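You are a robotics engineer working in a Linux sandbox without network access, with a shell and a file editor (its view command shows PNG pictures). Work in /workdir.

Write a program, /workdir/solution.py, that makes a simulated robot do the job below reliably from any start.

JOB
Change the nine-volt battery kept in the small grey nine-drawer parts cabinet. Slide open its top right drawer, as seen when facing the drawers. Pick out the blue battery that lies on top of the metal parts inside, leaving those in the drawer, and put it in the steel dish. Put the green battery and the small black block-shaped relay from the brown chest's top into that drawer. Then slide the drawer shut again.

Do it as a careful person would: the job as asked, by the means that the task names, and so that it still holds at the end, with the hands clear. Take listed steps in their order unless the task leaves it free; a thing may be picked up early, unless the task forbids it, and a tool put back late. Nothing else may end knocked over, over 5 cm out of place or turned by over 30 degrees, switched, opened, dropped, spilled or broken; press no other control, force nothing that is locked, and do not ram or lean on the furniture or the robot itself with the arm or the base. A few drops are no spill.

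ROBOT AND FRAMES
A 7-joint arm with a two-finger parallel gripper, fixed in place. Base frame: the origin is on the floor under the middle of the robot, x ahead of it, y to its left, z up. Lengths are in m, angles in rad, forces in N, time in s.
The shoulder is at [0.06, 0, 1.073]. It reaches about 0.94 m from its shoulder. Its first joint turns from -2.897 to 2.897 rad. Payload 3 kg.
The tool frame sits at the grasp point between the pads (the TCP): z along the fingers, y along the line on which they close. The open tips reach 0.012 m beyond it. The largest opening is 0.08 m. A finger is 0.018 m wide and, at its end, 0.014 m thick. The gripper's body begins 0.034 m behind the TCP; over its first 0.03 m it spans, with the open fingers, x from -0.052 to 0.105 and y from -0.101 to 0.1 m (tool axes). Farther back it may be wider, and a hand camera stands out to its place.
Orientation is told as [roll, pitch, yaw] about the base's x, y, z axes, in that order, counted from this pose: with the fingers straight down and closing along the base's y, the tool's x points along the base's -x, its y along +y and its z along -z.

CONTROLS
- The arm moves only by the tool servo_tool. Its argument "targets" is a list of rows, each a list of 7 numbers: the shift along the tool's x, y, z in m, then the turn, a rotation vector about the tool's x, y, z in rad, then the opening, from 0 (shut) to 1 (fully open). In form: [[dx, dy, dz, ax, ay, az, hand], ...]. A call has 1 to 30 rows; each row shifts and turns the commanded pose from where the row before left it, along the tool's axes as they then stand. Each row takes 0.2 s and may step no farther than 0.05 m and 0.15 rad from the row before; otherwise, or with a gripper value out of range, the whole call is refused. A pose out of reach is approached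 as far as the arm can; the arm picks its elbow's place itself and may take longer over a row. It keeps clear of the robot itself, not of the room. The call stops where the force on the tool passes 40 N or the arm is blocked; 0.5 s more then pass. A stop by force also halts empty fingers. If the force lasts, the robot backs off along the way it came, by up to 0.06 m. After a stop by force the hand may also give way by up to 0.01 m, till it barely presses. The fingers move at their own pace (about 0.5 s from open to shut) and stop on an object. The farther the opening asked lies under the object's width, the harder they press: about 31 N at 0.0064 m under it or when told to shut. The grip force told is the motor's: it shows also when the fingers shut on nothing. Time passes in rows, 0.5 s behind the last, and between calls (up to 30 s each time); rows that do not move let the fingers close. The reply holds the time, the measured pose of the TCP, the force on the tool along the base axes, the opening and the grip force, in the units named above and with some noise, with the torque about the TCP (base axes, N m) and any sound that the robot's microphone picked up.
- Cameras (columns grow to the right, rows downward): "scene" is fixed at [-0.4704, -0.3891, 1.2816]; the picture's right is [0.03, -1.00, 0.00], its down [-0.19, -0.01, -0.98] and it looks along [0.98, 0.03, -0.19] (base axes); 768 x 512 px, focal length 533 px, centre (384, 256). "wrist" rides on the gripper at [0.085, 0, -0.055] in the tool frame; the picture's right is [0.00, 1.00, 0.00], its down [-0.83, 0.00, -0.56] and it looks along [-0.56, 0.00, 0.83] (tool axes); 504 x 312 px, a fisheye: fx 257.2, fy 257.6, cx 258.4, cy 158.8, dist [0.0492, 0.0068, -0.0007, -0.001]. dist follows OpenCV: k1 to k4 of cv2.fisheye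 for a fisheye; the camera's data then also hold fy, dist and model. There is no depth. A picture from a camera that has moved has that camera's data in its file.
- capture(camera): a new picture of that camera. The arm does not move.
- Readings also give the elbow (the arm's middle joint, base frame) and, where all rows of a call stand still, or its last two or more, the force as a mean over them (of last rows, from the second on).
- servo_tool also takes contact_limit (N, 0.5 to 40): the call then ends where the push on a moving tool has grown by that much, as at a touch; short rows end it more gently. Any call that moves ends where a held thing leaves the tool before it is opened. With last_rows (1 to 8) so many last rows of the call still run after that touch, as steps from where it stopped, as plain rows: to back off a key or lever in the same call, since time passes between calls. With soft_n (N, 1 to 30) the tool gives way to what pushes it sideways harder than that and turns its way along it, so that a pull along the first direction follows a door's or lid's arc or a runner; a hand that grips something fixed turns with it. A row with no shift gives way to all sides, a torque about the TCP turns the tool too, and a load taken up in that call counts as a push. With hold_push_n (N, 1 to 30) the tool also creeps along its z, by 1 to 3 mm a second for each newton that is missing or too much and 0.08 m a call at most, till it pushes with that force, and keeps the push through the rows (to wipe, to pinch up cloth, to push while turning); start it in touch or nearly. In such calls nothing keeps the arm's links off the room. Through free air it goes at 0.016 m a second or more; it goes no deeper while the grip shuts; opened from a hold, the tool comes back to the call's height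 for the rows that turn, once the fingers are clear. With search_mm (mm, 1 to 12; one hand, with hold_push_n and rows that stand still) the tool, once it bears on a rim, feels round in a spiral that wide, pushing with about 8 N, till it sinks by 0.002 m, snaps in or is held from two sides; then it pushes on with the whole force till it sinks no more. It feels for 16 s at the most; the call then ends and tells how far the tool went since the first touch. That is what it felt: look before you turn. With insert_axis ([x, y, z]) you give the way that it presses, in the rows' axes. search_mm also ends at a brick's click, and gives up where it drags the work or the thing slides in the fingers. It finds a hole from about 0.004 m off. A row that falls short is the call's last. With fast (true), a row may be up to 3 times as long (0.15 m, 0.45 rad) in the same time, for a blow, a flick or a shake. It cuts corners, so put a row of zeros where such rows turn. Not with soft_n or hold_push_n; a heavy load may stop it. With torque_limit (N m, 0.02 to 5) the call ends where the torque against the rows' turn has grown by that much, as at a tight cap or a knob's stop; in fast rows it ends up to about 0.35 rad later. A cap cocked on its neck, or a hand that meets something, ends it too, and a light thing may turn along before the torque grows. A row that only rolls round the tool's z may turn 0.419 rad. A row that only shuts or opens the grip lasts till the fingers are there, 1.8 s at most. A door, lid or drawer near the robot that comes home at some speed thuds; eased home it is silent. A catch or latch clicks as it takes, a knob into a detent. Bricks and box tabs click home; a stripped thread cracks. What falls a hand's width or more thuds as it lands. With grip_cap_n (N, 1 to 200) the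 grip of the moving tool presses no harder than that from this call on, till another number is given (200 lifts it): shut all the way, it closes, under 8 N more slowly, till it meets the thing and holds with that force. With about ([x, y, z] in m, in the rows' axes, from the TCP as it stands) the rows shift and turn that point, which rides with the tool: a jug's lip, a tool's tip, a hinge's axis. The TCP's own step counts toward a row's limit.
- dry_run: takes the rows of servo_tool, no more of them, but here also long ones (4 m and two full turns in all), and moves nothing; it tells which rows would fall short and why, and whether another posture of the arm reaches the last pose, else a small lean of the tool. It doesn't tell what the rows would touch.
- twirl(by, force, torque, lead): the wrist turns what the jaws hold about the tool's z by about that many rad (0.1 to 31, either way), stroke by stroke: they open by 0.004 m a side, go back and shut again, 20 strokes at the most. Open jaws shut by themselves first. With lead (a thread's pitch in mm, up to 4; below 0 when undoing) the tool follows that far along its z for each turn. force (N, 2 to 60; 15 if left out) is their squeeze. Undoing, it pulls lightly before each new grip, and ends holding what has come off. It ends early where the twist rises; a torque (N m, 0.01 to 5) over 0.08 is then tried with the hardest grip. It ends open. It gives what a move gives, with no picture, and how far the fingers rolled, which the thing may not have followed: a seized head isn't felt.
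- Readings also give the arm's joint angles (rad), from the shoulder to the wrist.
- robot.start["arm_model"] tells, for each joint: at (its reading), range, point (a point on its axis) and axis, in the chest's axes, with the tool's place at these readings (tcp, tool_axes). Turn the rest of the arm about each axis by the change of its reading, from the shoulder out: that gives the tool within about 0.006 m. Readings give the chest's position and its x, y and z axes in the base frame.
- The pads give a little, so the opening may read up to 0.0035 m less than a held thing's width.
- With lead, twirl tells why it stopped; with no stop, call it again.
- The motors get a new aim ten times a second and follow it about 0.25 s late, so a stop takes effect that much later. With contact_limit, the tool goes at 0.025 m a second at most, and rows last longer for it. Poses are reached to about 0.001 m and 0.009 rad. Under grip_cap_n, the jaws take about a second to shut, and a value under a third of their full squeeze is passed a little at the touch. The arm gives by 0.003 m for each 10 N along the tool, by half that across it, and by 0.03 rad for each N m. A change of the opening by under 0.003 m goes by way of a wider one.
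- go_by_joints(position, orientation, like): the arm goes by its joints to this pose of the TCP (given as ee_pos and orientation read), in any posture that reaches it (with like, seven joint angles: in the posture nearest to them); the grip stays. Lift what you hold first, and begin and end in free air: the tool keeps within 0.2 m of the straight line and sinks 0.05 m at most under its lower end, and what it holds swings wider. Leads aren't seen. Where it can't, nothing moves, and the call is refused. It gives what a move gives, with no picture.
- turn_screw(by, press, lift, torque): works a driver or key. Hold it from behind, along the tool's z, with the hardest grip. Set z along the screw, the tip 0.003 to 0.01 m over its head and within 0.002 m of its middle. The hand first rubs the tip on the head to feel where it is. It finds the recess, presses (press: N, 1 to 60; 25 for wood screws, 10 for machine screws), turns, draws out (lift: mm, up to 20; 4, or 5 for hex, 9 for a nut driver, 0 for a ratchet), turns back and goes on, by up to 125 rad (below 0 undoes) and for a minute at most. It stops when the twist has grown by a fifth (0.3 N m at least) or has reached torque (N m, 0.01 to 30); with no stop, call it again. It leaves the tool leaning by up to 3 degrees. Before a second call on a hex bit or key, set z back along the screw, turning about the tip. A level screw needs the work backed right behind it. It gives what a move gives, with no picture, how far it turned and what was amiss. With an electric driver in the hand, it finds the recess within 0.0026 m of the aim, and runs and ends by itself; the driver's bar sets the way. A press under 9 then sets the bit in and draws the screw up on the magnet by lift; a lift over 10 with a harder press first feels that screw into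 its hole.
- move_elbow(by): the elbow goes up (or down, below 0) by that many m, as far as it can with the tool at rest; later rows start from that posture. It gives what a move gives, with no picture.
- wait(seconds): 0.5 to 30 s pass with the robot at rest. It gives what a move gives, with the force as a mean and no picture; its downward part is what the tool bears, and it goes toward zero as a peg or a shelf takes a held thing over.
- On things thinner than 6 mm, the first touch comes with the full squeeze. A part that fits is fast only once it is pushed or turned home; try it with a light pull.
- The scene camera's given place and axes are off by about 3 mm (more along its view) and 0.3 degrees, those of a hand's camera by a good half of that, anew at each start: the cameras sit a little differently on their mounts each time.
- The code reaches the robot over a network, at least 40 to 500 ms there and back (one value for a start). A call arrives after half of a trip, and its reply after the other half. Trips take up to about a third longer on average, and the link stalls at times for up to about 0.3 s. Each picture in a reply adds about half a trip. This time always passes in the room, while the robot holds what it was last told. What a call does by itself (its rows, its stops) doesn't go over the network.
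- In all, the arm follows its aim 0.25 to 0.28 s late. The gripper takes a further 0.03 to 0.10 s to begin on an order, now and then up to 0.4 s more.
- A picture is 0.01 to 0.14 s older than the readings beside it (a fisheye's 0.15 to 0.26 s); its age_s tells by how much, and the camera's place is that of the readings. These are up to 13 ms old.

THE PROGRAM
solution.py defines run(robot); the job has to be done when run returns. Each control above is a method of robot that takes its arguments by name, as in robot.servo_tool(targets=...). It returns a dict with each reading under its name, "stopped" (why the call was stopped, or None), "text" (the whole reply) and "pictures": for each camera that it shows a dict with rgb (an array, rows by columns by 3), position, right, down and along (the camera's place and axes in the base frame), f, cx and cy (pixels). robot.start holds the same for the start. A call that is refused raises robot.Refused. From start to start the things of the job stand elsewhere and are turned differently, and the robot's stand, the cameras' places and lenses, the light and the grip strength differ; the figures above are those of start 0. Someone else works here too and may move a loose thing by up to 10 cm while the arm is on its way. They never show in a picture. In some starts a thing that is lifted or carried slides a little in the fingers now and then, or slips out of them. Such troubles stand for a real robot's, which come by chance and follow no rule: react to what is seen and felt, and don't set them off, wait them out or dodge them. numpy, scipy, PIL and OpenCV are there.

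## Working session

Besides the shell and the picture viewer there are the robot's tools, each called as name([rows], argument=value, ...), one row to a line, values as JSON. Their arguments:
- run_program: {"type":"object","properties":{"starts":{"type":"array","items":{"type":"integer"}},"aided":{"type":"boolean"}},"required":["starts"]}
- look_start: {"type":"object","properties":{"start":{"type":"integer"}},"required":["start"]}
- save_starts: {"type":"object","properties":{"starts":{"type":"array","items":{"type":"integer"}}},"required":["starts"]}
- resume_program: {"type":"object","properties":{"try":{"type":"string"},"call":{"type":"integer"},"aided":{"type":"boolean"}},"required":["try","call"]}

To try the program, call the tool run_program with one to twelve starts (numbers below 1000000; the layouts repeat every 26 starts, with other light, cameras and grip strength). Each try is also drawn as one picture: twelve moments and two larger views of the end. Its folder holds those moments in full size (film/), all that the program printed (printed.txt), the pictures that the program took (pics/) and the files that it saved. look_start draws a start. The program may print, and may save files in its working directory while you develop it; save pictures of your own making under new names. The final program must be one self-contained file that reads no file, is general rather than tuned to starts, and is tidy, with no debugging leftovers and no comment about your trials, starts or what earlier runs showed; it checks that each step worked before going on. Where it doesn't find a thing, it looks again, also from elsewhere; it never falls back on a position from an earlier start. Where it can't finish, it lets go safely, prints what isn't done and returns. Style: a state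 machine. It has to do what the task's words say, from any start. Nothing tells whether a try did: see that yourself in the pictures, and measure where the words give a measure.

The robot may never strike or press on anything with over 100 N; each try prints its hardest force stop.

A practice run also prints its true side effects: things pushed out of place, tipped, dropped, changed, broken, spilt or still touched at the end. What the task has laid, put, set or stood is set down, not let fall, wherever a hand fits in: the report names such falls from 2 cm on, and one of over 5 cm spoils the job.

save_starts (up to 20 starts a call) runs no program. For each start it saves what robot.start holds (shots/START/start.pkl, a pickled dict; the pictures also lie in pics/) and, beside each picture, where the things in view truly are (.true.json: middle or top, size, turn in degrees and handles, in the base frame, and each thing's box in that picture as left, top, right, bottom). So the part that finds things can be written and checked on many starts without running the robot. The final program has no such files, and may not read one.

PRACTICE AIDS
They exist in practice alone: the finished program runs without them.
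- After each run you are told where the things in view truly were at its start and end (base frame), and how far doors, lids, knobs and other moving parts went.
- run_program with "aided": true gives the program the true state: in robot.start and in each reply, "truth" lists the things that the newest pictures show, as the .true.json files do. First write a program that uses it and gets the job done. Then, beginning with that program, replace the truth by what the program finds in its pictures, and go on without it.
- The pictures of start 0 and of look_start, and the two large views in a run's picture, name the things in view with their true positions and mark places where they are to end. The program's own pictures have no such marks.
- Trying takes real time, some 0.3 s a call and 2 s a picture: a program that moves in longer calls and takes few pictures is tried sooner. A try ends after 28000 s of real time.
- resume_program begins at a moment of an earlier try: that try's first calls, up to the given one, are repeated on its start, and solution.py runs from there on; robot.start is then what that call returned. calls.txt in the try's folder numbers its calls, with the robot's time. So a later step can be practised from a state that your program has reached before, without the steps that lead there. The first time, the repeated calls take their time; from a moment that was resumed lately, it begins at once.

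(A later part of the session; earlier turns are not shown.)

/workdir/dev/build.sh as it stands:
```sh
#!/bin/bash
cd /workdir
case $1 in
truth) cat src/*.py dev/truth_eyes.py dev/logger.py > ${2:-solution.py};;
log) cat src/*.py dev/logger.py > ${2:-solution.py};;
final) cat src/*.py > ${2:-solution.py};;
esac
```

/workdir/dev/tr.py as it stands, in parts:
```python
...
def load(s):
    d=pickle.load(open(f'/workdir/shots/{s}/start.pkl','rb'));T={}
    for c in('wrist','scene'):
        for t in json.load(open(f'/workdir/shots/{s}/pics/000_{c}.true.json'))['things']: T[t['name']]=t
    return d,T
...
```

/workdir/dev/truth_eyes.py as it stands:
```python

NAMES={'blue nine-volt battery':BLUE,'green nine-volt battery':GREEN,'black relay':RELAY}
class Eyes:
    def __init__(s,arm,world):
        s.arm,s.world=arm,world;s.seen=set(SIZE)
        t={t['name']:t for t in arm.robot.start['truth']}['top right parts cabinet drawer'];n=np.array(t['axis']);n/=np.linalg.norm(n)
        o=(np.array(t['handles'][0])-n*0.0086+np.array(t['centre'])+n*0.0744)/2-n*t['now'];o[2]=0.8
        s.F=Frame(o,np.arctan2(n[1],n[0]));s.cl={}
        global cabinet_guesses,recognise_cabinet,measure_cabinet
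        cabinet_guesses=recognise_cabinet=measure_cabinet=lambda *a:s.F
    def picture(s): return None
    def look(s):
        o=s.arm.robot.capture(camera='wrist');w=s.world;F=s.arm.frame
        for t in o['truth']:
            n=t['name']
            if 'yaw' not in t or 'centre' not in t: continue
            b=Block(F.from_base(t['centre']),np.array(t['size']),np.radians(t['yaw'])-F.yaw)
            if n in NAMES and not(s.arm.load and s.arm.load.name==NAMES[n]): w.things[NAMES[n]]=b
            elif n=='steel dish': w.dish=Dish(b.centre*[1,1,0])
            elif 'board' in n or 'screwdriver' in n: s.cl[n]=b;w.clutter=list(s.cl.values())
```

resume_program(try="036_start406", call=87)

```text
start 406: the program ran to its end; ended at 201 s after 0 calls; force stops 0; side effects: battery green is still touched; picture: runs/039_start406/film.png
truly, at the start (base frame, m): top right parts cabinet drawer middle [0.199, 0.785, 1.032], slid to 0.0 (shut 0.0, open 0.125); blue nine-volt battery middle [0.2, 0.766, 1.067], turned -90.0 degrees; steel dish middle [0.033, 0.513, 0.82], turned 96.0 degrees; green nine-volt battery middle [0.27, 0.521, 0.808], turned -109.0 degrees; top right parts cabinet drawer inside top [0.199, 0.786, 1.006], turned 0.0 degrees; black relay middle [0.195, 0.599, 0.808], turned -129.0 degrees
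truly, at the end (base frame, m): top right parts cabinet drawer middle [0.199, 0.661, 1.032], slid to 0.1245 (shut 0.0, open 0.125); blue nine-volt battery middle [0.035, 0.512, 0.812], turned -89.0 degrees; steel dish middle [0.034, 0.513, 0.82], turned 97.0 degrees; green nine-volt battery middle [0.194, 0.664, 1.067], turned -90.0 degrees; black relay middle [0.176, 0.58, 0.808], turned -90.0 degrees; aluminium power unit middle [0.2, 0.66, 1.047], turned 0.0 degrees; finned heat sink middle [0.2, 0.66, 1.021], turned -90.0 degrees; top middle parts cabinet drawer middle [0.07, 0.785, 1.032], slid to 0.0 (shut 0.0, open 0.125); middle right parts cabinet drawer middle [0.199, 0.785, 0.935], slid to 0.0 (shut 0.0, open 0.125); middle middle parts cabinet drawer middle [0.07, 0.785, 0.935], slid to 0.0 (shut 0.0, open 0.125); green ring choke middle [0.07, 0.786, 0.915], turned -70.0 degrees; bottom right parts cabinet drawer middle [0.199, 0.785, 0.838], slid to 0.0 (shut 0.0, open 0.125); yellow film capacitor middle [0.199, 0.786, 0.819], turned -80.0 degrees; top left parts cabinet drawer middle [-0.059, 0.785, 1.032], slid to 0.0 (shut 0.0, open 0.125); blue electrolytic capacitor middle [-0.059, 0.787, 1.019], turned -60.0 degrees; bottom middle parts cabinet drawer middle [0.07, 0.785, 0.838], slid to 0.0 (shut 0.0, open 0.125)
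truly, parts that move: top right parts cabinet drawer slides from 0 (shut) to 125 (open) mm: 0 at the start, 0 to 124.5 on the way, 124.5 at the end; bottom right parts cabinet drawer slides from 0 (shut) to 125 (open) mm: 0 at the start, 0 to 0 on the way, 0 at the end; middle right parts cabinet drawer slides from 0 (shut) to 125 (open) mm: 0 at the start, 0 to 0 on the way, 0 at the end; bottom middle parts cabinet drawer slides from 0 (shut) to 125 (open) mm: 0 at the start, 0 to 0 on the way, 0 at the end; middle middle parts cabinet drawer slides from 0 (shut) to 125 (open) mm: 0 at the start, 0 to 0 on the way, 0 at the end; top middle parts cabinet drawer slides from 0 (shut) to 125 (open) mm: 0 at the start, 0 to 0 on the way, 0 at the end; bottom left parts cabinet drawer slides from 0 (shut) to 125 (open) mm: 0 at the start, 0 to 0 on the way, 0 at the end; middle left parts cabinet drawer slides from 0 (shut) to 125 (open) mm: 0 at the start, 0 to 0 on the way, 0 at the end
['clock: 200.5', 'ee_pos: [0.1943, 0.6709, 1.0729]', 'orientation: [0.007, -0.18, 1.575]', 'wrist_force: [-0.6, -0.1, 0.3]', 'finger_gap: 0.0255', 'gripper_force: 28.7', "stopped in row 19: the force on the tool changed by as much as was asked; the commanded pose now lies on the row's line, as far along as the tool got"]
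```

resume_program(try="036_start406", call=113)

```text
start 406: the program ran to its end; ended at 270 s after 0 calls; force stops 0; side effects: cabinet drawer9 is still touched; picture: runs/040_start406/film.png
truly, at the start (base frame, m): top right parts cabinet drawer middle [0.199, 0.785, 1.032], slid to 0.0 (shut 0.0, open 0.125); blue nine-volt battery middle [0.2, 0.766, 1.067], turned -90.0 degrees; steel dish middle [0.033, 0.513, 0.82], turned 96.0 degrees; green nine-volt battery middle [0.27, 0.521, 0.808], turned -109.0 degrees; top right parts cabinet drawer inside top [0.199, 0.786, 1.006], turned 0.0 degrees; black relay middle [0.195, 0.599, 0.808], turned -129.0 degrees
truly, at the end (base frame, m): top right parts cabinet drawer middle [0.199, 0.785, 1.032], slid to -0.0 (shut 0.0, open 0.125); blue nine-volt battery middle [0.035, 0.512, 0.812], turned -89.0 degrees; steel dish middle [0.034, 0.513, 0.82], turned 97.0 degrees; green nine-volt battery middle [0.194, 0.788, 1.067], turned -91.0 degrees; top right parts cabinet drawer inside top [0.199, 0.786, 1.006], turned 0.0 degrees; black relay middle [0.21, 0.748, 1.066], turned -90.0 degrees; aluminium power unit middle [0.2, 0.785, 1.047], turned 0.0 degrees; finned heat sink middle [0.2, 0.785, 1.021], turned -90.0 degrees; top middle parts cabinet drawer middle [0.07, 0.785, 1.032], slid to 0.0 (shut 0.0, open 0.125); middle right parts cabinet drawer middle [0.199, 0.785, 0.935], slid to 0.0 (shut 0.0, open 0.125); middle middle parts cabinet drawer middle [0.07, 0.785, 0.935], slid to 0.0 (shut 0.0, open 0.125); green ring choke middle [0.07, 0.786, 0.915], turned -70.0 degrees; bottom right parts cabinet drawer middle [0.199, 0.785, 0.838], slid to 0.0 (shut 0.0,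 open 0.125); yellow film capacitor middle [0.199, 0.786, 0.819], turned -80.0 degrees; top left parts cabinet drawer middle [-0.059, 0.785, 1.032], slid to 0.0 (shut 0.0, open 0.125); blue electrolytic capacitor middle [-0.059, 0.787, 1.019], turned -60.0 degrees
truly, parts that move: top right parts cabinet drawer slides from 0 (shut) to 125 (open) mm: 0 at the start, 0 to 124.5 on the way, -0 at the end; top middle parts cabinet drawer slides from 0 (shut) to 125 (open) mm: 0 at the start, 0 to 0 on the way, 0 at the end; middle right parts cabinet drawer slides from 0 (shut) to 125 (open) mm: 0 at the start, 0 to 0 on the way, 0 at the end; middle middle parts cabinet drawer slides from 0 (shut) to 125 (open) mm: 0 at the start, 0 to 0 on the way, 0 at the end; bottom right parts cabinet drawer slides from 0 (shut) to 125 (open) mm: 0 at the start, 0 to 0 on the way, 0 at the end; top left parts cabinet drawer slides from 0 (shut) to 125 (open) mm: 0 at the start, 0 to 0 on the way, 0 at the end; bottom middle parts cabinet drawer slides from 0 (shut) to 125 (open) mm: 0 at the start, 0 to 0 on the way, 0 at the end; bottom left parts cabinet drawer slides from 0 (shut) to 125 (open) mm: 0 at the start, 0 to 0 on the way, 0 at the end
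['clock: 269.5', 'ee_pos: [0.2026, 0.6966, 1.0791]', 'orientation: [0.005, -0.613, 1.571]', 'wrist_force: [-0.6, -2.2, 1.2]', 'finger_gap: 0.0', 'gripper_force: 21.7', 'heard: click', "stopped in row 16: the force on the tool changed by as much as was asked; the commanded pose now lies on the row's line, as far along as the tool got"]
```

```bash
cd /workdir && dev/build.sh final && md5sum solution.py
```

```text
4223323e1c1ec0c92d705af5183fed55  solution.py
```

```bash
cd /workdir && ls runs/036_start406/pics | tail -22 | tr '\n' ' '; cat dev/lastlook.py
```

```text
089_wrist.json 089_wrist.png 098_wrist.json 098_wrist.png 100_wrist.json 100_wrist.png 109_wrist.json 109_wrist.png 116_wrist.json 116_wrist.png 119_wrist.json 119_wrist.png 121_wrist.json 121_wrist.png 130_wrist.json 130_wrist.png 137_wrist.json 137_wrist.png 139_wrist.json 139_wrist.png 147_wrist.json 147_wrist.png import cv2,numpy as np,glob,sys
ims=[]
for d in sorted(glob.glob('/workdir/runs/%s_start*'%sys.argv[1])):
    f=sorted(glob.glob(d+'/pics/*wrist.png'))[-2];im=cv2.imread(f)[40:290,100:420].astype(float)
    im=np.clip(im*235/np.percentile(im,99),0,255).astype(np.uint8).copy();cv2.putText(im,d.split('start')[1],(4,20),0,.7,(0,255,255),2);ims.append(im)
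while len(ims)%4: ims.append(ims[0]*0)
cv2.imwrite('/workdir/dev/m1.png',np.vstack([np.hstack(ims[i:i+4]) for i in range(0,len(ims),4)]))
```

```bash
cd /workdir && python3 - <<'EOF'
import cv2,numpy as np
ims=[]
for n in (116,119,121,137,139,147):
    im=cv2.imread(f'runs/036_start406/pics/{n}_wrist.png')[20:300,90:430]; im=cv2.resize(im,None,fx=1.3,fy=1.3); cv2.putText(im,str(n),(4,20),0,.7,(0,255,255),2); ims.append(im)
cv2.imwrite('dev/m1.png',np.vstack([np.hstack(ims[:3]),np.hstack(ims[3:])]))
EOF
```

```text
(no output)
```

View /workdir/dev/m1.png

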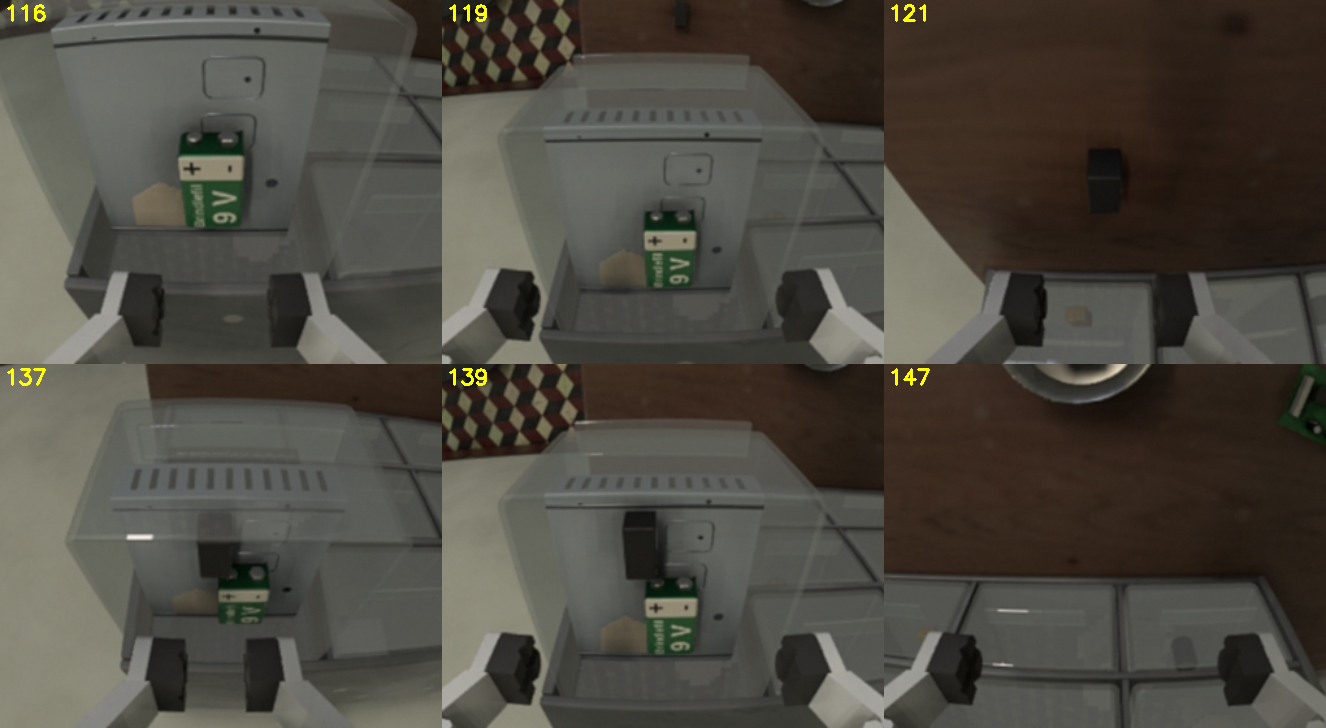

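```bash
cd /workdir && awk 'length>120' solution.py | wc -l; python3 -m py_compile solution.py && echo compiled; grep -nE "open\(|truth|pickle|imwrite|TODO|print\(" solution.py; grep -n "#" solution.py | cut -c1-150; python3 - <<'EOF'
import re,collections
s=open('solution.py').read()
c=collections.Counter(re.findall(r'[A-Za-z_]\w*',s))
names=set(re.findall(r'def (\w+)',s))|set(re.findall(r'\b([A-Z][A-Z_]{2,})\b',s))
print('unused',[n for n in names if c[n]==1])
EOF
cat dev/cabtest.py | head -20
```

```text
0
compiled
1304:                print(f"The {self.name} slipped out of the fingers.")
1307:                print(f"Setback: {reason}.")
1613:        print("Not done: " + "; ".join(left) + "." if left else "Done.")
23:# The furniture.
36:# The loose things.
42:# The robot; its mast's place is told in the base frame.
45:RELEASE = 0.005  # how much wider the fingers open to let go
46:SLIDE = 0.012  # how far a held thing may have slid down in them
1276:    # Lookouts: a place of the hand and its pitch.
1283:    # The second to sixth joints' angles of two postures, and the headings on the way past the mast.
1286:    # The forearm's room at which it is near the mast or caught by it, and the upper arm's largest easy twist.
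1314:    # States
1480:                if arm.pose[2] < start[2] - 0.0025:  # the fingertips have come off the thing
1532:    # Steps that the states share
unused ['RETR_EXTERNAL', 'BORDER_REPLICATE', 'TCP', 'MORPH_CLOSE', 'CHAIN_APPROX_SIMPLE', 'INTER_LINEAR', 'MORPH_ELLIPSE', 'BORDER_CONSTANT']
from lib import *
S=sorted(int(x) for x in os.listdir('/workdir/shots'));S=[s for s in S if s>=int(sys.argv[2])][int(sys.argv[1])::2]
for s in S:
    p=pickle.load(open(f'/workdir/shots/{s}/start.pkl','rb'))['pictures']['scene'];F=Frame(*true_frame(load(s%26)[1]))
    f=recognise_cabinet(p,cabinet_guesses(p))
    if not f: print(s,'NONE',np.round(p['position'],2));continue
    e=F.from_base(f.to_base((0,-.13,0)))-(0,-.13,0);y=np.degrees((f.yaw-F.yaw+np.pi)%(2*np.pi)-np.pi)
    if np.linalg.norm(e)>.02 or abs(y)>3: print(s,e.round(3),round(y))
print(len(S))
```

```bash
cd /workdir && (timeout 560 python3 dev/cabtest.py 0 1000 > /tmp/c0.txt 2>&1 & timeout 560 python3 dev/cabtest.py 1 1000 > /tmp/c1.txt 2>&1; wait); wc -l /tmp/c0.txt /tmp/c1.txt; head -3 /tmp/c0.txt | cut -c1-200; grep -ihE "none|fail|error" /tmp/c0.txt /tmp/c1.txt | head
```

```text
 10 /tmp/c0.txt
  6 /tmp/c1.txt
 16 total
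1124 NONE [-0.3   0.53  1.71]
1150 [0.011 0.019 0.   ] 0
1254 [0.017 0.026 0.   ] 0
1124 NONE [-0.3   0.53  1.71]
1358 NONE [-0.46  0.45  1.69]
1410 NONE [0.68 0.6  1.51]
2027 NONE [-0.38 -0.67  1.73]
```

```bash
cd /workdir && cat /tmp/c0.txt /tmp/c1.txt
```

```text
1124 NONE [-0.3   0.53  1.71]
1150 [0.011 0.019 0.   ] 0
1254 [0.017 0.026 0.   ] 0
1358 NONE [-0.46  0.45  1.69]
1410 NONE [0.68 0.6  1.51]
1488 [0.018 0.02  0.   ] -1
2006 [0.008 0.023 0.   ] 0
2068 [-0.026  0.015  0.   ] -2
2078 [-0.009 -0.019  0.   ] 2
60
2003 [-0.01 -0.02  0.  ] 1
2015 [0.017 0.021 0.   ] 0
2027 NONE [-0.38 -0.67  1.73]
2047 [-0.012 -0.02   0.   ] 1
2049 [-0.055 -0.049  0.   ] 3
60
```

run_program(starts=[1124,1358,1410,2027,2049,1474,412,413,414,415])

```text
start 1124: the program ran to its end; ended at 320 s after 163 calls; force stops 0; side effects: none; picture: runs/041_start1124/film.png
truly, at the start (base frame, m): top right parts cabinet drawer middle [0.099, 0.785, 1.032], slid to 0.0 (shut 0.0, open 0.125); steel dish middle [0.1, 0.491, 0.82], turned 28.0 degrees; green nine-volt battery middle [0.172, 0.605, 0.808], turned -20.0 degrees; black relay middle [0.058, 0.62, 0.808], turned 92.0 degrees
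truly, at the end (base frame, m): top right parts cabinet drawer middle [0.099, 0.785, 1.032], slid to -0.0 (shut 0.0, open 0.125); blue nine-volt battery middle [0.098, 0.487, 0.812], turned -90.0 degrees; steel dish middle [0.099, 0.491, 0.82], turned 28.0 degrees; middle right parts cabinet drawer middle [0.099, 0.785, 0.935], slid to 0.0 (shut 0.0, open 0.125); middle middle parts cabinet drawer middle [-0.03, 0.785, 0.935], slid to 0.0 (shut 0.0, open 0.125); green ring choke middle [-0.03, 0.786, 0.915], turned -70.0 degrees; top middle parts cabinet drawer middle [-0.03, 0.785, 1.032], slid to 0.0 (shut 0.0, open 0.125); bottom right parts cabinet drawer middle [0.099, 0.785, 0.838], slid to 0.0 (shut 0.0, open 0.125); yellow film capacitor middle [0.099, 0.787, 0.819], turned -80.0 degrees; bottom middle parts cabinet drawer middle [-0.03, 0.785, 0.838], slid to 0.0 (shut 0.0, open 0.125); middle left parts cabinet drawer middle [-0.159, 0.785, 0.935], slid to 0.0 (shut 0.0, open 0.125); small green circuit board middle [-0.26, 0.56, 0.806], turned -15.0 degrees; bottom left parts cabinet drawer middle [-0.159, 0.785, 0.838], slid to 0.0 (shut 0.0, open 0.125)
truly, parts that move: top right parts cabinet drawer slides from 0 (shut) to 125 (open) mm: 0 at the start, 0 to 123.3 on the way, -0 at the end; top middle parts cabinet drawer slides from 0 (shut) to 125 (open) mm: 0 at the start, 0 to 0 on the way, 0 at the end; middle right parts cabinet drawer slides from 0 (shut) to 125 (open) mm: 0 at the start, 0 to 0 on the way, 0 at the end; middle middle parts cabinet drawer slides from 0 (shut) to 125 (open) mm: 0 at the start, 0 to 0 on the way, 0 at the end; top left parts cabinet drawer slides from 0 (shut) to 125 (open) mm: 0 at the start, 0 to 0 on the way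, 0 at the end; bottom right parts cabinet drawer slides from 0 (shut) to 125 (open) mm: 0 at the start, 0 to 0 on the way, 0 at the end; bottom middle parts cabinet drawer slides from 0 (shut) to 125 (open) mm: 0 at the start, 0 to 0 on the way, 0 at the end; middle left parts cabinet drawer slides from 0 (shut) to 125 (open) mm: 0 at the start, 0 to 0 on the way, 0 at the end
Setback: the cabinet isn't to be seen.
Setback: the cabinet isn't to be seen.
The relay slipped out of the fingers.
Done.

start 1358: the program ran to its end; ended at 184 s after 127 calls; force stops 0; side effects: none; picture: runs/041_start1358/film.png
truly, at the start (base frame, m): top right parts cabinet drawer middle [0.099, 0.785, 1.032], slid to 0.0 (shut 0.0, open 0.125); steel dish middle [0.1, 0.491, 0.82], turned 28.0 degrees; green nine-volt battery middle [0.172, 0.605, 0.808], turned -20.0 degrees; top right parts cabinet drawer inside top [0.099, 0.786, 1.006], turned 0.0 degrees; black relay middle [0.058, 0.62, 0.808], turned 92.0 degrees
truly, at the end (base frame, m): top right parts cabinet drawer middle [0.099, 0.785, 1.032], slid to 0.0 (shut 0.0, open 0.125); steel dish middle [0.1, 0.491, 0.82], turned 28.0 degrees; green nine-volt battery middle [0.172, 0.605, 0.808], turned -20.0 degrees; top right parts cabinet drawer inside top [0.099, 0.786, 1.006], turned 0.0 degrees; black relay middle [0.058, 0.62, 0.808], turned 92.0 degrees
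truly, parts that move: top right parts cabinet drawer slides from 0 (shut) to 125 (open) mm: 0 at the start, 0 to 0 on the way, 0 at the end
Setback: the cabinet isn't to be seen.
Setback: the cabinet isn't to be seen.
Setback: the cabinet isn't to be seen.
Setback: the cabinet isn't to be seen.
Setback: the cabinet isn't to be seen.
Setback: the cabinet isn't to be seen.
Setback: the cabinet isn't to be seen.
Setback: the cabinet isn't to be seen.
Not done: the blue battery isn't in the dish; the green battery isn't in the drawer; the relay isn't in the drawer.

start 1410: the program ran to its end; ended at 271 s after 122 calls; force stops 0; side effects: none; picture: runs/041_start1410/film.png
truly, at the start (base frame, m): top right parts cabinet drawer middle [0.099, 0.785, 1.032], slid to 0.0 (shut 0.0, open 0.125); steel dish middle [0.1, 0.491, 0.82], turned 28.0 degrees; green nine-volt battery middle [0.172, 0.605, 0.808], turned -20.0 degrees; black relay middle [0.058, 0.62, 0.808], turned 92.0 degrees
truly, at the end (base frame, m): top right parts cabinet drawer middle [0.099, 0.785, 1.032], slid to -0.0 (shut 0.0, open 0.125); blue nine-volt battery middle [0.098, 0.485, 0.812], turned -90.0 degrees; steel dish middle [0.1, 0.491, 0.82], turned 28.0 degrees; middle right parts cabinet drawer middle [0.099, 0.785, 0.935], slid to 0.0 (shut 0.0, open 0.125); middle middle parts cabinet drawer middle [-0.03, 0.785, 0.935], slid to 0.0 (shut 0.0, open 0.125); top middle parts cabinet drawer middle [-0.03, 0.785, 1.032], slid to 0.0 (shut 0.0, open 0.125); green ring choke middle [-0.03, 0.787, 0.915], turned -70.0 degrees; bottom right parts cabinet drawer middle [0.099, 0.785, 0.838], slid to 0.0 (shut 0.0, open 0.125); yellow film capacitor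 middle [0.099, 0.786, 0.819], turned -80.0 degrees; bottom middle parts cabinet drawer middle [-0.03, 0.785, 0.838], slid to 0.0 (shut 0.0, open 0.125); middle left parts cabinet drawer middle [-0.159, 0.785, 0.935], slid to 0.0 (shut 0.0, open 0.125); small green circuit board middle [-0.26, 0.56, 0.806], turned -15.0 degrees; top left parts cabinet drawer middle [-0.159, 0.785, 1.032], slid to 0.0 (shut 0.0, open 0.125); bottom left parts cabinet drawer middle [-0.159, 0.785, 0.838], slid to 0.0 (shut 0.0, open 0.125)
truly, parts that move: top right parts cabinet drawer slides from 0 (shut) to 125 (open) mm: 0 at the start, 0 to 124.3 on the way, -0 at the end; top middle parts cabinet drawer slides from 0 (shut) to 125 (open) mm: 0 at the start, 0 to 0 on the way, 0 at the end; top left parts cabinet drawer slides from 0 (shut) to 125 (open) mm: 0 at the start, 0 to 0 on the way, 0 at the end; middle middle parts cabinet drawer slides from 0 (shut) to 125 (open) mm: 0 at the start, 0 to 0 on the way, 0 at the end; middle right parts cabinet drawer slides from 0 (shut) to 125 (open) mm: 0 at the start, 0 to 0 on the way, 0 at the end; middle left parts cabinet drawer slides from 0 (shut) to 125 (open) mm: 0 at the start, 0 to 0 on the way, 0 at the end; bottom right parts cabinet drawer slides from 0 (shut) to 125 (open) mm: 0 at the start, 0 to 0 on the way, 0 at the end; bottom middle parts cabinet drawer slides from 0 (shut) to 125 (open) mm: 0 at the start, 0 to 0 on the way, 0 at the end
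Done.

start 2027: the program ran to its end; ended at 196 s after 88 calls; force stops 0; side effects: none; picture: runs/041_start2027/film.png
truly, at the start (base frame, m): top right parts cabinet drawer middle [0.051, -0.835, 1.032], slid to 0.0 (shut 0.0, open 0.125); steel dish middle [0.121, -0.678, 0.82], turned -39.0 degrees; green nine-volt battery middle [0.295, -0.514, 0.808], turned -28.0 degrees; black relay middle [0.228, -0.689, 0.808], turned 165.0 degrees
truly, at the end (base frame, m): top right parts cabinet drawer middle [0.051, -0.835, 1.032], slid to -0.0 (shut 0.0, open 0.125); blue nine-volt battery middle [0.126, -0.682, 0.812], turned 59.0 degrees; steel dish middle [0.125, -0.68, 0.82], turned -40.0 degrees; middle right parts cabinet drawer middle [0.051, -0.835, 0.935], slid to 0.0 (shut 0.0, open 0.125); middle middle parts cabinet drawer middle [0.18, -0.835, 0.935], slid to 0.0 (shut 0.0, open 0.125); top middle parts cabinet drawer middle [0.18, -0.835, 1.032], slid to 0.0 (shut 0.0, open 0.125); green ring choke middle [0.18, -0.836, 0.915], turned 110.0 degrees; bottom right parts cabinet drawer middle [0.051, -0.835, 0.838], slid to 0.0 (shut 0.0, open 0.125); yellow film capacitor middle [0.051, -0.836, 0.819], turned 100.0 degrees; bottom middle parts cabinet drawer middle [0.18, -0.835, 0.838], slid to 0.0 (shut 0.0, open 0.125); middle left parts cabinet drawer middle [0.31, -0.835, 0.935], slid to 0.0 (shut 0.0, open 0.125); small green circuit board middle [0.41, -0.61, 0.806], turned 165.0 degrees; top left parts cabinet drawer middle [0.31, -0.835, 1.032], slid to 0.0 (shut 0.0, open 0.125); bottom left parts cabinet drawer middle [0.31, -0.835, 0.838], slid to 0.0 (shut 0.0, open 0.125)
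truly, parts that move: top right parts cabinet drawer slides from 0 (shut) to 125 (open) mm: 0 at the start, 0 to 123.1 on the way, -0 at the end; top middle parts cabinet drawer slides from 0 (shut) to 125 (open) mm: 0 at the start, 0 to 0 on the way, 0 at the end; top left parts cabinet drawer slides from 0 (shut) to 125 (open) mm: 0 at the start, 0 to 0 on the way, 0 at the end; middle middle parts cabinet drawer slides from 0 (shut) to 125 (open) mm: 0 at the start, 0 to 0 on the way, 0 at the end; middle right parts cabinet drawer slides from 0 (shut) to 125 (open) mm: 0 at the start, 0 to 0 on the way, 0 at the end; middle left parts cabinet drawer slides from 0 (shut) to 125 (open) mm: 0 at the start, 0 to 0 on the way, 0 at the end; bottom right parts cabinet drawer slides from 0 (shut) to 125 (open) mm: 0 at the start, 0 to 0 on the way, 0 at the end; bottom middle parts cabinet drawer slides from 0 (shut) to 125 (open) mm: 0 at the start, 0 to 0 on the way, 0 at the end
Setback: the arm has no way to put the blue battery down.
Done.

start 2049: the program ran to its end; ended at 409 s after 245 calls; force stops 0; side effects: spare on the floor; picture: runs/041_start2049/film.png
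truly, at the start (base frame, m): top right parts cabinet drawer middle [0.885, -0.099, 1.032], slid to 0.0 (shut 0.0, open 0.125); blue nine-volt battery middle [0.866, -0.1, 1.067], turned 180.0 degrees; steel dish middle [0.764, 0.135, 0.82], turned 71.0 degrees; green nine-volt battery middle [0.747, -0.012, 0.808], turned -176.0 degrees; black relay middle [0.67, -0.126, 0.808], turned 179.0 degrees
truly, at the end (base frame, m): top right parts cabinet drawer middle [0.885, -0.099, 1.032], slid to -0.0 (shut 0.0, open 0.125); blue nine-volt battery middle [0.761, 0.134, 0.812], turned -177.0 degrees; steel dish middle [0.764, 0.135, 0.82], turned 71.0 degrees; green nine-volt battery middle [0.895, -0.092, 1.067], turned -180.0 degrees; black relay middle [0.244, -0.116, 0.007], turned 76.0 degrees; middle middle parts cabinet drawer middle [0.885, 0.03, 0.935], slid to 0.0 (shut 0.0, open 0.125); green ring choke middle [0.886, 0.03, 0.915], turned -160.0 degrees; top middle parts cabinet drawer middle [0.885, 0.03, 1.032], slid to 0.0 (shut 0.0, open 0.125); middle left parts cabinet drawer middle [0.885, 0.159, 0.935], slid to 0.0 (shut 0.0, open 0.125); bottom middle parts cabinet drawer middle [0.885, 0.03, 0.838], slid to 0.0 (shut 0.0, open 0.125); bottom left parts cabinet drawer middle [0.885, 0.159, 0.838], slid to 0.0 (shut 0.0, open 0.125); black electrolytic capacitor middle [0.886, 0.159, 0.827], turned 180.0 degrees; small green circuit board middle [0.66, 0.26, 0.806], turned -105.0 degrees; middle right parts cabinet drawer middle [0.885, -0.099, 0.935], slid to 0.0 (shut 0.0, open 0.125); finned heat sink middle [0.885, -0.1, 1.021], turned -180.0 degrees; aluminium power unit middle [0.885, -0.1, 1.047], turned -90.0 degrees
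truly, parts that move: top right parts cabinet drawer slides from 0 (shut) to 125 (open) mm: 0 at the start, 0 to 123.7 on the way, -0 at the end; top middle parts cabinet drawer slides from 0 (shut) to 125 (open) mm: 0 at the start, 0 to 0 on the way, 0 at the end; top left parts cabinet drawer slides from 0 (shut) to 125 (open) mm: 0 at the start, 0 to 0 on the way, 0 at the end; middle middle parts cabinet drawer slides from 0 (shut) to 125 (open) mm: 0 at the start, 0 to 0 on the way, 0 at the end; middle left parts cabinet drawer slides from 0 (shut) to 125 (open) mm: 0 at the start, 0 to 0 on the way, 0 at the end; middle right parts cabinet drawer slides from 0 (shut) to 125 (open) mm: 0 at the start, 0 to 0 on the way, 0 at the end; bottom middle parts cabinet drawer slides from 0 (shut) to 125 (open) mm: 0 at the start, 0 to 0 on the way, 0 at the end; bottom right parts cabinet drawer slides from 0 (shut) to 125 (open) mm: 0 at the start, 0 to 0 on the way, 0 at the end
The green battery slipped out of the fingers.
The relay slipped out of the fingers.
Setback: the relay isn't to be seen.
Setback: the relay isn't to be seen.
Setback: the relay isn't to be seen.
Setback: the relay isn't to be seen.
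Setback: the relay isn't to be seen.
Setback: the relay isn't to be seen.
Setback: the relay isn't to be seen.
Not done: the relay isn't in the drawer.

start 1474: the program ran to its end; ended at 175 s after 80 calls; force stops 0; side effects: none; picture: runs/041_start1474/film.png
truly, at the start (base frame, m): top right parts cabinet drawer middle [0.199, 0.785, 1.032], slid to 0.0 (shut 0.0, open 0.125); blue nine-volt battery middle [0.2, 0.766, 1.067], turned -90.0 degrees; steel dish middle [0.009, 0.645, 0.82], turned 89.0 degrees; green nine-volt battery middle [0.051, 0.536, 0.808], turned -65.0 degrees; top right parts cabinet drawer inside top [0.199, 0.786, 1.006], turned 0.0 degrees; black relay middle [0.163, 0.589, 0.808], turned -76.0 degrees
truly, at the end (base frame, m): top right parts cabinet drawer middle [0.199, 0.785, 1.032], slid to -0.0 (shut 0.0, open 0.125); blue nine-volt battery middle [0.008, 0.643, 0.812], turned -89.0 degrees; steel dish middle [0.009, 0.645, 0.82], turned 89.0 degrees; green nine-volt battery middle [0.19, 0.797, 1.067], turned -90.0 degrees; top right parts cabinet drawer inside top [0.199, 0.786, 1.006], turned 0.0 degrees; black relay middle [0.207, 0.748, 1.066], turned -90.0 degrees; middle middle parts cabinet drawer middle [0.07, 0.785, 0.935], slid to 0.0 (shut 0.0, open 0.125); green ring choke middle [0.07, 0.786, 0.915], turned -70.0 degrees; top middle parts cabinet drawer middle [0.07, 0.785, 1.032], slid to 0.0 (shut 0.0, open 0.125); middle left parts cabinet drawer middle [-0.059, 0.785, 0.935], slid to 0.0 (shut 0.0, open 0.125); bottom middle parts cabinet drawer middle [0.07, 0.785, 0.838], slid to 0.0 (shut 0.0, open 0.125); bottom left parts cabinet drawer middle [-0.059, 0.785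, 0.838], slid to 0.0 (shut 0.0, open 0.125); black electrolytic capacitor middle [-0.059, 0.787, 0.827], turned -90.0 degrees; small green circuit board middle [-0.16, 0.56, 0.806], turned -15.0 degrees; middle right parts cabinet drawer middle [0.199, 0.785, 0.935], slid to 0.0 (shut 0.0, open 0.125); finned heat sink middle [0.2, 0.785, 1.021], turned -90.0 degrees
truly, parts that move: top right parts cabinet drawer slides from 0 (shut) to 125 (open) mm: 0 at the start, 0 to 124.8 on the way, -0 at the end; top middle parts cabinet drawer slides from 0 (shut) to 125 (open) mm: 0 at the start, 0 to 0 on the way, 0 at the end; top left parts cabinet drawer slides from 0 (shut) to 125 (open) mm: 0 at the start, 0 to 0 on the way, 0 at the end; middle middle parts cabinet drawer slides from 0 (shut) to 125 (open) mm: 0 at the start, 0 to 0 on the way, 0 at the end; middle right parts cabinet drawer slides from 0 (shut) to 125 (open) mm: 0 at the start, 0 to 0 on the way, 0 at the end; middle left parts cabinet drawer slides from 0 (shut) to 125 (open) mm: 0 at the start, 0 to 0 on the way, 0 at the end; bottom right parts cabinet drawer slides from 0 (shut) to 125 (open) mm: 0 at the start, 0 to 0 on the way, 0 at the end; bottom middle parts cabinet drawer slides from 0 (shut) to 125 (open) mm: 0 at the start, 0 to 0 on the way, 0 at the end
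Done.

start 412: the program ran to its end; ended at 214 s after 94 calls; force stops 0; side effects: none; picture: runs/041_start412/film.png
truly, at the start (base frame, m): top right parts cabinet drawer middle [0.625, 0.556, 1.032], slid to 0.0 (shut 0.0, open 0.125); blue nine-volt battery middle [0.612, 0.542, 1.067], turned -135.0 degrees; steel dish middle [0.363, 0.558, 0.82], turned 69.0 degrees; green nine-volt battery middle [0.355, 0.397, 0.808], turned -15.0 degrees; black relay middle [0.487, 0.449, 0.808], turned -75.0 degrees
truly, at the end (base frame, m): top right parts cabinet drawer middle [0.625, 0.556, 1.032], slid to -0.0 (shut 0.0, open 0.125); blue nine-volt battery middle [0.359, 0.554, 0.812], turned -135.0 degrees; steel dish middle [0.363, 0.558, 0.82], turned 69.0 degrees; middle middle parts cabinet drawer middle [0.534, 0.647, 0.935], slid to 0.0 (shut 0.0, open 0.125); green ring choke middle [0.535, 0.648, 0.915], turned -115.0 degrees; top middle parts cabinet drawer middle [0.534, 0.647, 1.032], slid to 0.0 (shut 0.0, open 0.125); middle left parts cabinet drawer middle [0.442, 0.739, 0.935], slid to 0.0 (shut 0.0, open 0.125); blue electrolytic capacitor middle [0.443, 0.74, 1.019], turned -105.0 degrees; top left parts cabinet drawer middle [0.442, 0.739, 1.032], slid to 0.0 (shut 0.0, open 0.125); bottom middle parts cabinet drawer middle [0.534, 0.647, 0.838], slid to 0.0 (shut 0.0, open 0.125); bottom left parts cabinet drawer middle [0.442, 0.739, 0.838], slid to 0.0 (shut 0.0, open 0.125); black electrolytic capacitor middle [0.443, 0.74, 0.827], turned -135.0 degrees; small green circuit board middle [0.212, 0.651, 0.806], turned -60.0 degrees; middle right parts cabinet drawer middle [0.625, 0.556, 0.935], slid to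 0.0 (shut 0.0, open 0.125); bottom right parts cabinet drawer middle [0.625, 0.556, 0.838], slid to 0.0 (shut 0.0, open 0.125); yellow film capacitor middle [0.626, 0.557, 0.819], turned -125.0 degrees
truly, parts that move: top right parts cabinet drawer slides from 0 (shut) to 125 (open) mm: 0 at the start, 0 to 122 on the way, -0 at the end; top middle parts cabinet drawer slides from 0 (shut) to 125 (open) mm: 0 at the start, 0 to 0 on the way, 0 at the end; top left parts cabinet drawer slides from 0 (shut) to 125 (open) mm: 0 at the start, 0 to 0 on the way, 0 at the end; middle middle parts cabinet drawer slides from 0 (shut) to 125 (open) mm: 0 at the start, 0 to 0 on the way, 0 at the end; middle left parts cabinet drawer slides from 0 (shut) to 125 (open) mm: 0 at the start, 0 to 0 on the way, 0 at the end; middle right parts cabinet drawer slides from 0 (shut) to 125 (open) mm: 0 at the start, 0 to 0 on the way, 0 at the end; bottom right parts cabinet drawer slides from 0 (shut) to 125 (open) mm: 0 at the start, 0 to 0 on the way, 0 at the end; bottom middle parts cabinet drawer slides from 0 (shut) to 125 (open) mm: 0 at the start, 0 to 0 on the way, 0 at the end
The relay slipped out of the fingers.
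Done.

start 413: the program ran to its end; ended at 199 s after 82 calls; force stops 0; side effects: none; picture: runs/041_start413/film.png
truly, at the start (base frame, m): top right parts cabinet drawer middle [0.885, -0.1, 1.032], slid to 0.0 (shut 0.0, open 0.125); blue nine-volt battery middle [0.866, -0.1, 1.067], turned 180.0 degrees; steel dish middle [0.771, 0.287, 0.82], turned -116.0 degrees; green nine-volt battery middle [0.77, 0.163, 0.808], turned 113.0 degrees; black relay middle [0.673, 0.028, 0.808], turned -132.0 degrees
truly, at the end (base frame, m): top right parts cabinet drawer middle [0.885, -0.1, 1.032], slid to -0.0 (shut 0.0, open 0.125); blue nine-volt battery middle [0.766, 0.287, 0.812], turned 150.0 degrees; steel dish middle [0.771, 0.287, 0.82], turned -116.0 degrees; black relay middle [0.85, -0.105, 1.066], turned -59.0 degrees; small green circuit board middle [0.66, 0.26, 0.806], turned -105.0 degrees; middle left parts cabinet drawer middle [0.885, 0.159, 0.935], slid to 0.0 (shut 0.0, open 0.125); top left parts cabinet drawer middle [0.885, 0.159, 1.032], slid to 0.0 (shut 0.0, open 0.125); bottom left parts cabinet drawer middle [0.885, 0.159, 0.838], slid to 0.0 (shut 0.0, open 0.125); black electrolytic capacitor middle [0.887, 0.159, 0.827], turned 180.0 degrees; middle middle parts cabinet drawer middle [0.885, 0.03, 0.935], slid to 0.0 (shut 0.0, open 0.125); green ring choke middle [0.887, 0.03, 0.915], turned -160.0 degrees; top middle parts cabinet drawer middle [0.885, 0.03, 1.032], slid to 0.0 (shut 0.0, open 0.125); bottom middle parts cabinet drawer middle [0.885, 0.03, 0.838], slid to 0.0 (shut 0.0, open 0.125); top brown chest drawer middle [0.694, 0.26, 0.642], slid to 0.0 (shut 0.0, open 0.343); middle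 right parts cabinet drawer middle [0.885, -0.1, 0.935], slid to 0.0 (shut 0.0, open 0.125); finned heat sink middle [0.885, -0.1, 1.021], turned 180.0 degrees
truly, parts that move: top right parts cabinet drawer slides from 0 (shut) to 125 (open) mm: 0 at the start, 0 to 123.8 on the way, -0 at the end; top middle parts cabinet drawer slides from 0 (shut) to 125 (open) mm: 0 at the start, 0 to 0 on the way, 0 at the end; top left parts cabinet drawer slides from 0 (shut) to 125 (open) mm: 0 at the start, 0 to 0 on the way, 0 at the end; middle middle parts cabinet drawer slides from 0 (shut) to 125 (open) mm: 0 at the start, 0 to 0 on the way, 0 at the end; middle right parts cabinet drawer slides from 0 (shut) to 125 (open) mm: 0 at the start, 0 to 0 on the way, 0 at the end; middle left parts cabinet drawer slides from 0 (shut) to 125 (open) mm: 0 at the start, 0 to 0 on the way, 0 at the end; bottom right parts cabinet drawer slides from 0 (shut) to 125 (open) mm: 0 at the start, 0 to 0 on the way, 0 at the end; bottom middle parts cabinet drawer slides from 0 (shut) to 125 (open) mm: 0 at the start, 0 to 0 on the way, 0 at the end
Done.

start 414: the program ran to its end; ended at 236 s after 95 calls; force stops 0; side effects: none; picture: runs/041_start414/film.png
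truly, at the start (base frame, m): top right parts cabinet drawer middle [0.785, -0.199, 1.032], slid to -0.0 (shut 0.0, open 0.125); blue nine-volt battery middle [0.766, -0.191, 1.067], turned 180.0 degrees; steel dish middle [0.512, -0.025, 0.82], turned 149.0 degrees; green nine-volt battery middle [0.517, -0.18, 0.808], turned -159.0 degrees; black relay middle [0.631, -0.237, 0.808], turned -162.0 degrees; aluminium power unit middle [0.785, -0.192, 1.047], turned -90.0 degrees; top middle parts cabinet drawer middle [0.785, -0.07, 1.032], slid to 0.0 (shut 0.0, open 0.125); finned heat sink middle [0.785, -0.191, 1.021], turned 180.0 degrees; top left parts cabinet drawer middle [0.785, 0.059, 1.032], slid to 0.0 (shut 0.0, open 0.125)
truly, at the end (base frame, m): top right parts cabinet drawer middle [0.785, -0.199, 1.032], slid to -0.0 (shut 0.0, open 0.125); blue nine-volt battery middle [0.508, -0.025, 0.812], turned -180.0 degrees; steel dish middle [0.512, -0.025, 0.82], turned 149.0 degrees; black relay middle [0.75, -0.207, 1.066], turned 180.0 degrees; small green circuit board middle [0.56, 0.16, 0.806], turned -105.0 degrees; middle left parts cabinet drawer middle [0.785, 0.059, 0.935], slid to 0.0 (shut 0.0, open 0.125); top left parts cabinet drawer middle [0.785, 0.059, 1.032], slid to 0.0 (shut 0.0, open 0.125); middle middle parts cabinet drawer middle [0.785, -0.07, 0.935], slid to 0.0 (shut 0.0, open 0.125); top middle parts cabinet drawer middle [0.785, -0.07, 1.032], slid to 0.0 (shut 0.0, open 0.125); green ring choke middle [0.786, -0.07, 0.915], turned -160.0 degrees; bottom left parts cabinet drawer middle [0.785, 0.059, 0.838], slid to 0.0 (shut 0.0, open 0.125); black electrolytic capacitor middle [0.786, 0.059, 0.827], turned 180.0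 degrees; bottom middle parts cabinet drawer middle [0.785, -0.07, 0.838], slid to 0.0 (shut 0.0, open 0.125); finned heat sink middle [0.785, -0.191, 1.021], turned -180.0 degrees; middle right parts cabinet drawer middle [0.785, -0.199, 0.935], slid to 0.0 (shut 0.0, open 0.125); aluminium power unit middle [0.785, -0.192, 1.047], turned -90.0 degrees
truly, parts that move: top right parts cabinet drawer slides from 0 (shut) to 125 (open) mm: -0 at the start, -0 to 122.6 on the way, -0 at the end; top middle parts cabinet drawer slides from 0 (shut) to 125 (open) mm: 0 at the start, 0 to 0 on the way, 0 at the end; top left parts cabinet drawer slides from 0 (shut) to 125 (open) mm: 0 at the start, 0 to 0 on the way, 0 at the end; middle middle parts cabinet drawer slides from 0 (shut) to 125 (open) mm: 0 at the start, 0 to 0 on the way, 0 at the end; middle right parts cabinet drawer slides from 0 (shut) to 125 (open) mm: 0 at the start, 0 to 0 on the way, 0 at the end; middle left parts cabinet drawer slides from 0 (shut) to 125 (open) mm: 0 at the start, 0 to 0 on the way, 0 at the end; bottom right parts cabinet drawer slides from 0 (shut) to 125 (open) mm: 0 at the start, 0 to 0 on the way, 0 at the end; bottom middle parts cabinet drawer slides from 0 (shut) to 125 (open) mm: 0 at the start, 0 to 0 on the way, 0 at the end
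Done.

start 415: the program ran to its end; ended at 182 s after 79 calls; force stops 0; side effects: none; picture: runs/041_start415/film.png
truly, at the start (base frame, m): top right parts cabinet drawer middle [0.051, -0.835, 1.032], slid to 0.0 (shut 0.0, open 0.125); blue nine-volt battery middle [0.05, -0.816, 1.067], turned 90.0 degrees; steel dish middle [0.121, -0.678, 0.82], turned -39.0 degrees; green nine-volt battery middle [0.295, -0.514, 0.808], turned -28.0 degrees; top right parts cabinet drawer inside top [0.051, -0.836, 1.006], turned -180.0 degrees; black relay middle [0.228, -0.689, 0.808], turned 165.0 degrees
truly, at the end (base frame, m): top right parts cabinet drawer middle [0.051, -0.835, 1.032], slid to -0.0 (shut 0.0, open 0.125); blue nine-volt battery middle [0.123, -0.682, 0.812], turned 59.0 degrees; steel dish middle [0.123, -0.679, 0.82], turned -39.0 degrees; green nine-volt battery middle [0.058, -0.851, 1.067], turned -90.0 degrees; black relay middle [0.043, -0.799, 1.066], turned 180.0 degrees; middle right parts cabinet drawer middle [0.051, -0.835, 0.935], slid to 0.0 (shut 0.0, open 0.125); finned heat sink middle [0.05, -0.835, 1.021], turned 90.0 degrees; aluminium power unit middle [0.05, -0.835, 1.047], turned -180.0 degrees; middle middle parts cabinet drawer middle [0.18, -0.835, 0.935], slid to 0.0 (shut 0.0, open 0.125); top middle parts cabinet drawer middle [0.18, -0.835, 1.032], slid to 0.0 (shut 0.0, open 0.125); green ring choke middle [0.18, -0.836, 0.915], turned 110.0 degrees; bottom right parts cabinet drawer middle [0.051, -0.835, 0.838], slid to 0.0 (shut 0.0, open 0.125); bottom middle parts cabinet drawer middle [0.18, -0.835, 0.838], slid to 0.0 (shut 0.0, open 0.125); yellow film capacitor middle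 [0.051, -0.836, 0.819], turned 100.0 degrees; middle left parts cabinet drawer middle [0.31, -0.835, 0.935], slid to 0.0 (shut 0.0, open 0.125); small green circuit board middle [0.41, -0.61, 0.806], turned 165.0 degrees
truly, parts that move: top right parts cabinet drawer slides from 0 (shut) to 125 (open) mm: 0 at the start, 0 to 124 on the way, -0 at the end; top middle parts cabinet drawer slides from 0 (shut) to 125 (open) mm: 0 at the start, 0 to 0 on the way, 0 at the end; top left parts cabinet drawer slides from 0 (shut) to 125 (open) mm: 0 at the start, 0 to 0 on the way, 0 at the end; middle middle parts cabinet drawer slides from 0 (shut) to 125 (open) mm: 0 at the start, 0 to 0 on the way, 0 at the end; middle right parts cabinet drawer slides from 0 (shut) to 125 (open) mm: 0 at the start, 0 to 0 on the way, 0 at the end; middle left parts cabinet drawer slides from 0 (shut) to 125 (open) mm: 0 at the start, 0 to 0 on the way, 0 at the end; bottom right parts cabinet drawer slides from 0 (shut) to 125 (open) mm: 0 at the start, 0 to 0 on the way, 0 at the end; bottom middle parts cabinet drawer slides from 0 (shut) to 125 (open) mm: 0 at the start, 0 to 0 on the way, 0 at the end
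Done.
```

```bash
cd /workdir && cat src/32_cabinet.py && python3 - <<'EOF'
import cv2,numpy as np,glob,pickle
ims=[]
for s in (1358,1124,1410,2027):
    d=pickle.load(open(f'shots/{s}/start.pkl','rb')); print(s,d['ee_pos'],d['joint angles'])
    a=cv2.resize(d['pictures']['scene']['rgb'][...,::-1],(330,220)); b=cv2.resize(d['pictures']['wrist']['rgb'][...,::-1],(330,204))
    ims.append(np.vstack([a,b]))
cv2.imwrite('dev/m1.png',np.hstack(ims))
EOF
```

```text
def front_lines(ys, zs):
    """Pieces of upright and level lines on the cabinet's front: points along each, and its outward cross direction."""
    spread = np.linspace(-0.33, 0.33, 15)
    pieces = []
    for cell in range(3):
        pieces += [(grid([0], [y], 0.0527 + ROW_PITCH * (cell + spread)), (0, np.sign(y + COLUMN_PITCH), 0))
                   for y in ys]
        pieces += [(grid([0], COLUMN_PITCH * (spread - cell), [z]), np.sign(z - 0.15) * UP) for z in zs]
    return [np.array(part) for part in zip(*pieces)]


BARS = front_lines((-0.3215, -0.1945, -0.065, 0.062), (0.007, 0.103, 0.2005, 0.293))
OUTLINE = front_lines(CABINET[1], [-0.0035])


def cabinet_guesses(picture, count=8):
    """Frames within the arm's reach in which the cabinet's grid would lie on the picture's edges."""
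    view = View(picture)
    shade = cv2.GaussianBlur(np.log(view.rgb.mean(2) + 10), (0, 0), 1.0)
    by_row, by_column = (cv2.GaussianBlur(np.minimum(np.abs(slope), 0.035), (0, 0), 2.5)
                         for slope in np.gradient(shade))
    middle = np.array([0, -COLUMN_PITCH, 0])
    bars, upright = BARS[0], BARS[1][:, 2] == 0
    panes = grid([0], COLUMN_PITCH * np.add.outer(np.arange(-2, 1), (-0.22, 0.22)).ravel(),
                 0.075 + ROW_PITCH * np.arange(3))
    parts = [(bars[upright, 2::10], by_column - 0.5 * by_row, 0), (bars[~upright, 2::10], by_row - 0.3 * by_column, 0),
             (panes, -1.2 * (by_column + by_row), -0.03)]
    places = grid(np.arange(-0.5, 1.15, 0.015), np.arange(-1.1, 1.1, 0.015), [CHEST_HEIGHT])
    reach = np.hypot(places[:, 0], places[:, 1])
    places = places[(reach > 0.4) & (reach < 1.15) & view.shows(places + 0.15 * UP)]
    scored = []
    for yaw in np.radians(np.arange(0, 360, 5)):
        axes = turn(yaw * UP)
        facing = places[((view.eye - places) @ axes[:, 0] > 0.15) & (places @ axes[:, 0] < -0.3)]
        scores = sum(view.sample(image, facing[:, None] + (points.reshape(-1, 3) - middle) @ axes.T, outside).mean(1)
                     for points, image, outside in parts)
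        scored += [(scores[i], Frame(facing[i] - axes @ middle, yaw)) for i in np.argsort(-scores)[:30]]
    guesses = []
    for _, frame in sorted(scored, key=lambda pair: -pair[0]):
        if len(guesses) < count and all(np.linalg.norm(frame.origin - other.origin) > 0.04 for other in guesses):
            guesses.append(frame)
    return guesses


def frames_round(frame):
    offsets = grid((-0.05, 0, 0.05), np.linspace(-0.13, 0.13, 7), [0])
    return [Frame(frame.to_base(offset), frame.yaw) for offset in offsets]


def dark_line(profiles):
    """How plainly colour profiles, in steps of half a millimetre, show a gap beside a drawer."""
    shade = np.log(profiles.mean(2) + 10)
    return ndimage.gaussian_filter1d(ndimage.black_tophat(shade, (1, 25)), 5) / 0.05


def cabinet_edge(profiles):
    """How plainly colour profiles that lead out of the cabinet leave its hue."""
    grey = profiles[:, :10].mean(1, keepdims=True) + 1
    foreign = np.linalg.norm(np.cross(profiles, grey), axis=2) / (grey ** 2).sum(2)
    return ndimage.gaussian_filter1d(foreign, 3, order=1) / 0.002


def fit_front(views, frame, lines, evidence, reaches):
    """Moves the frame onto the lines that the views show; also gives the share of them that then agree."""
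    points, across = lines
    centres = points.mean(1)
    for reach in reaches:
        offsets = np.arange(-reach - 0.008, reach + 0.008, 0.0005)
        seen, weights = [], []
        for view in views:
            strips = frame.to_base(points[:, None] + offsets[:, None, None] * across[:, None, None])
            plainness = evidence(view.colours(strips).mean(2)) * (np.abs(offsets) <= reach)
            seen.append(frame.to_base(centres + offsets[plainness.argmax(1), None] * across))
            weights.append(plainness.max(1).clip(0, 1) * view.shows(strips).all((1, 2)))
        weights = np.concatenate(weights)

        def moved(change):
            return Frame(frame.origin + [change[0], change[1], 0], frame.yaw + change[2])

        def misses(change):
            trial, rows = moved(change), []
            for view, marks in zip(views, seen):
                eye, marks = trial.from_base(view.eye), trial.from_base(marks)
                on_front = eye + (marks - eye) * eye[0] / (eye[0] - marks[:, :1])
                rows.append(((on_front - centres) * across).sum(1))
            return np.concatenate(rows)

        change = least_squares(lambda change: np.r_[weights * misses(change), change * (0.02, 0.02, 0.004)],
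                               np.zeros(3), loss="soft_l1", f_scale=0.001).x
        agreement = np.mean(weights * np.exp(-(misses(change) / 0.007) ** 2))
        frame = moved(change)
    return frame, agreement


def recognise_cabinet(picture, guesses):
    """The frame, near one of the guesses, in which the picture shows the nine drawers; or None."""
    fits = [fit_front([View(picture)], guess, BARS, dark_line, (0.03, 0.018, 0.01)) for guess in guesses]
    frame, agreement = max(fits, key=lambda fit: fit[1], default=(None, 0))
    return frame if agreement > 0.5 else None


def measure_cabinet(pictures, frame):
    """The frame fitted to the cabinet's outline in near pictures; or None."""
    views = [View(picture) for picture in pictures]
    frame, agreement = fit_front(views, frame, OUTLINE, cabinet_edge, (0.02, 0.008, 0.005))
    return frame if agreement > 0.5 else None
1358 [0.3257, 0.3114, 1.404] [0.75, -0.284, 0.084, 1.497, 0.024, 1.929, 0.841]
1124 [0.3065, 0.4236, 1.3338] [1.037, -0.143, 0.005, 1.553, 0.0, 1.731, 1.044]
1410 [-0.1829, 0.4491, 1.3528] [0.915, 0.831, 2.075, 1.318, -0.853, 2.112, -3.643]
2027 [0.4305, -0.293, 1.3185] [-0.209, -0.237, -0.384, 1.672, -0.089, 1.689, -0.593]
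```

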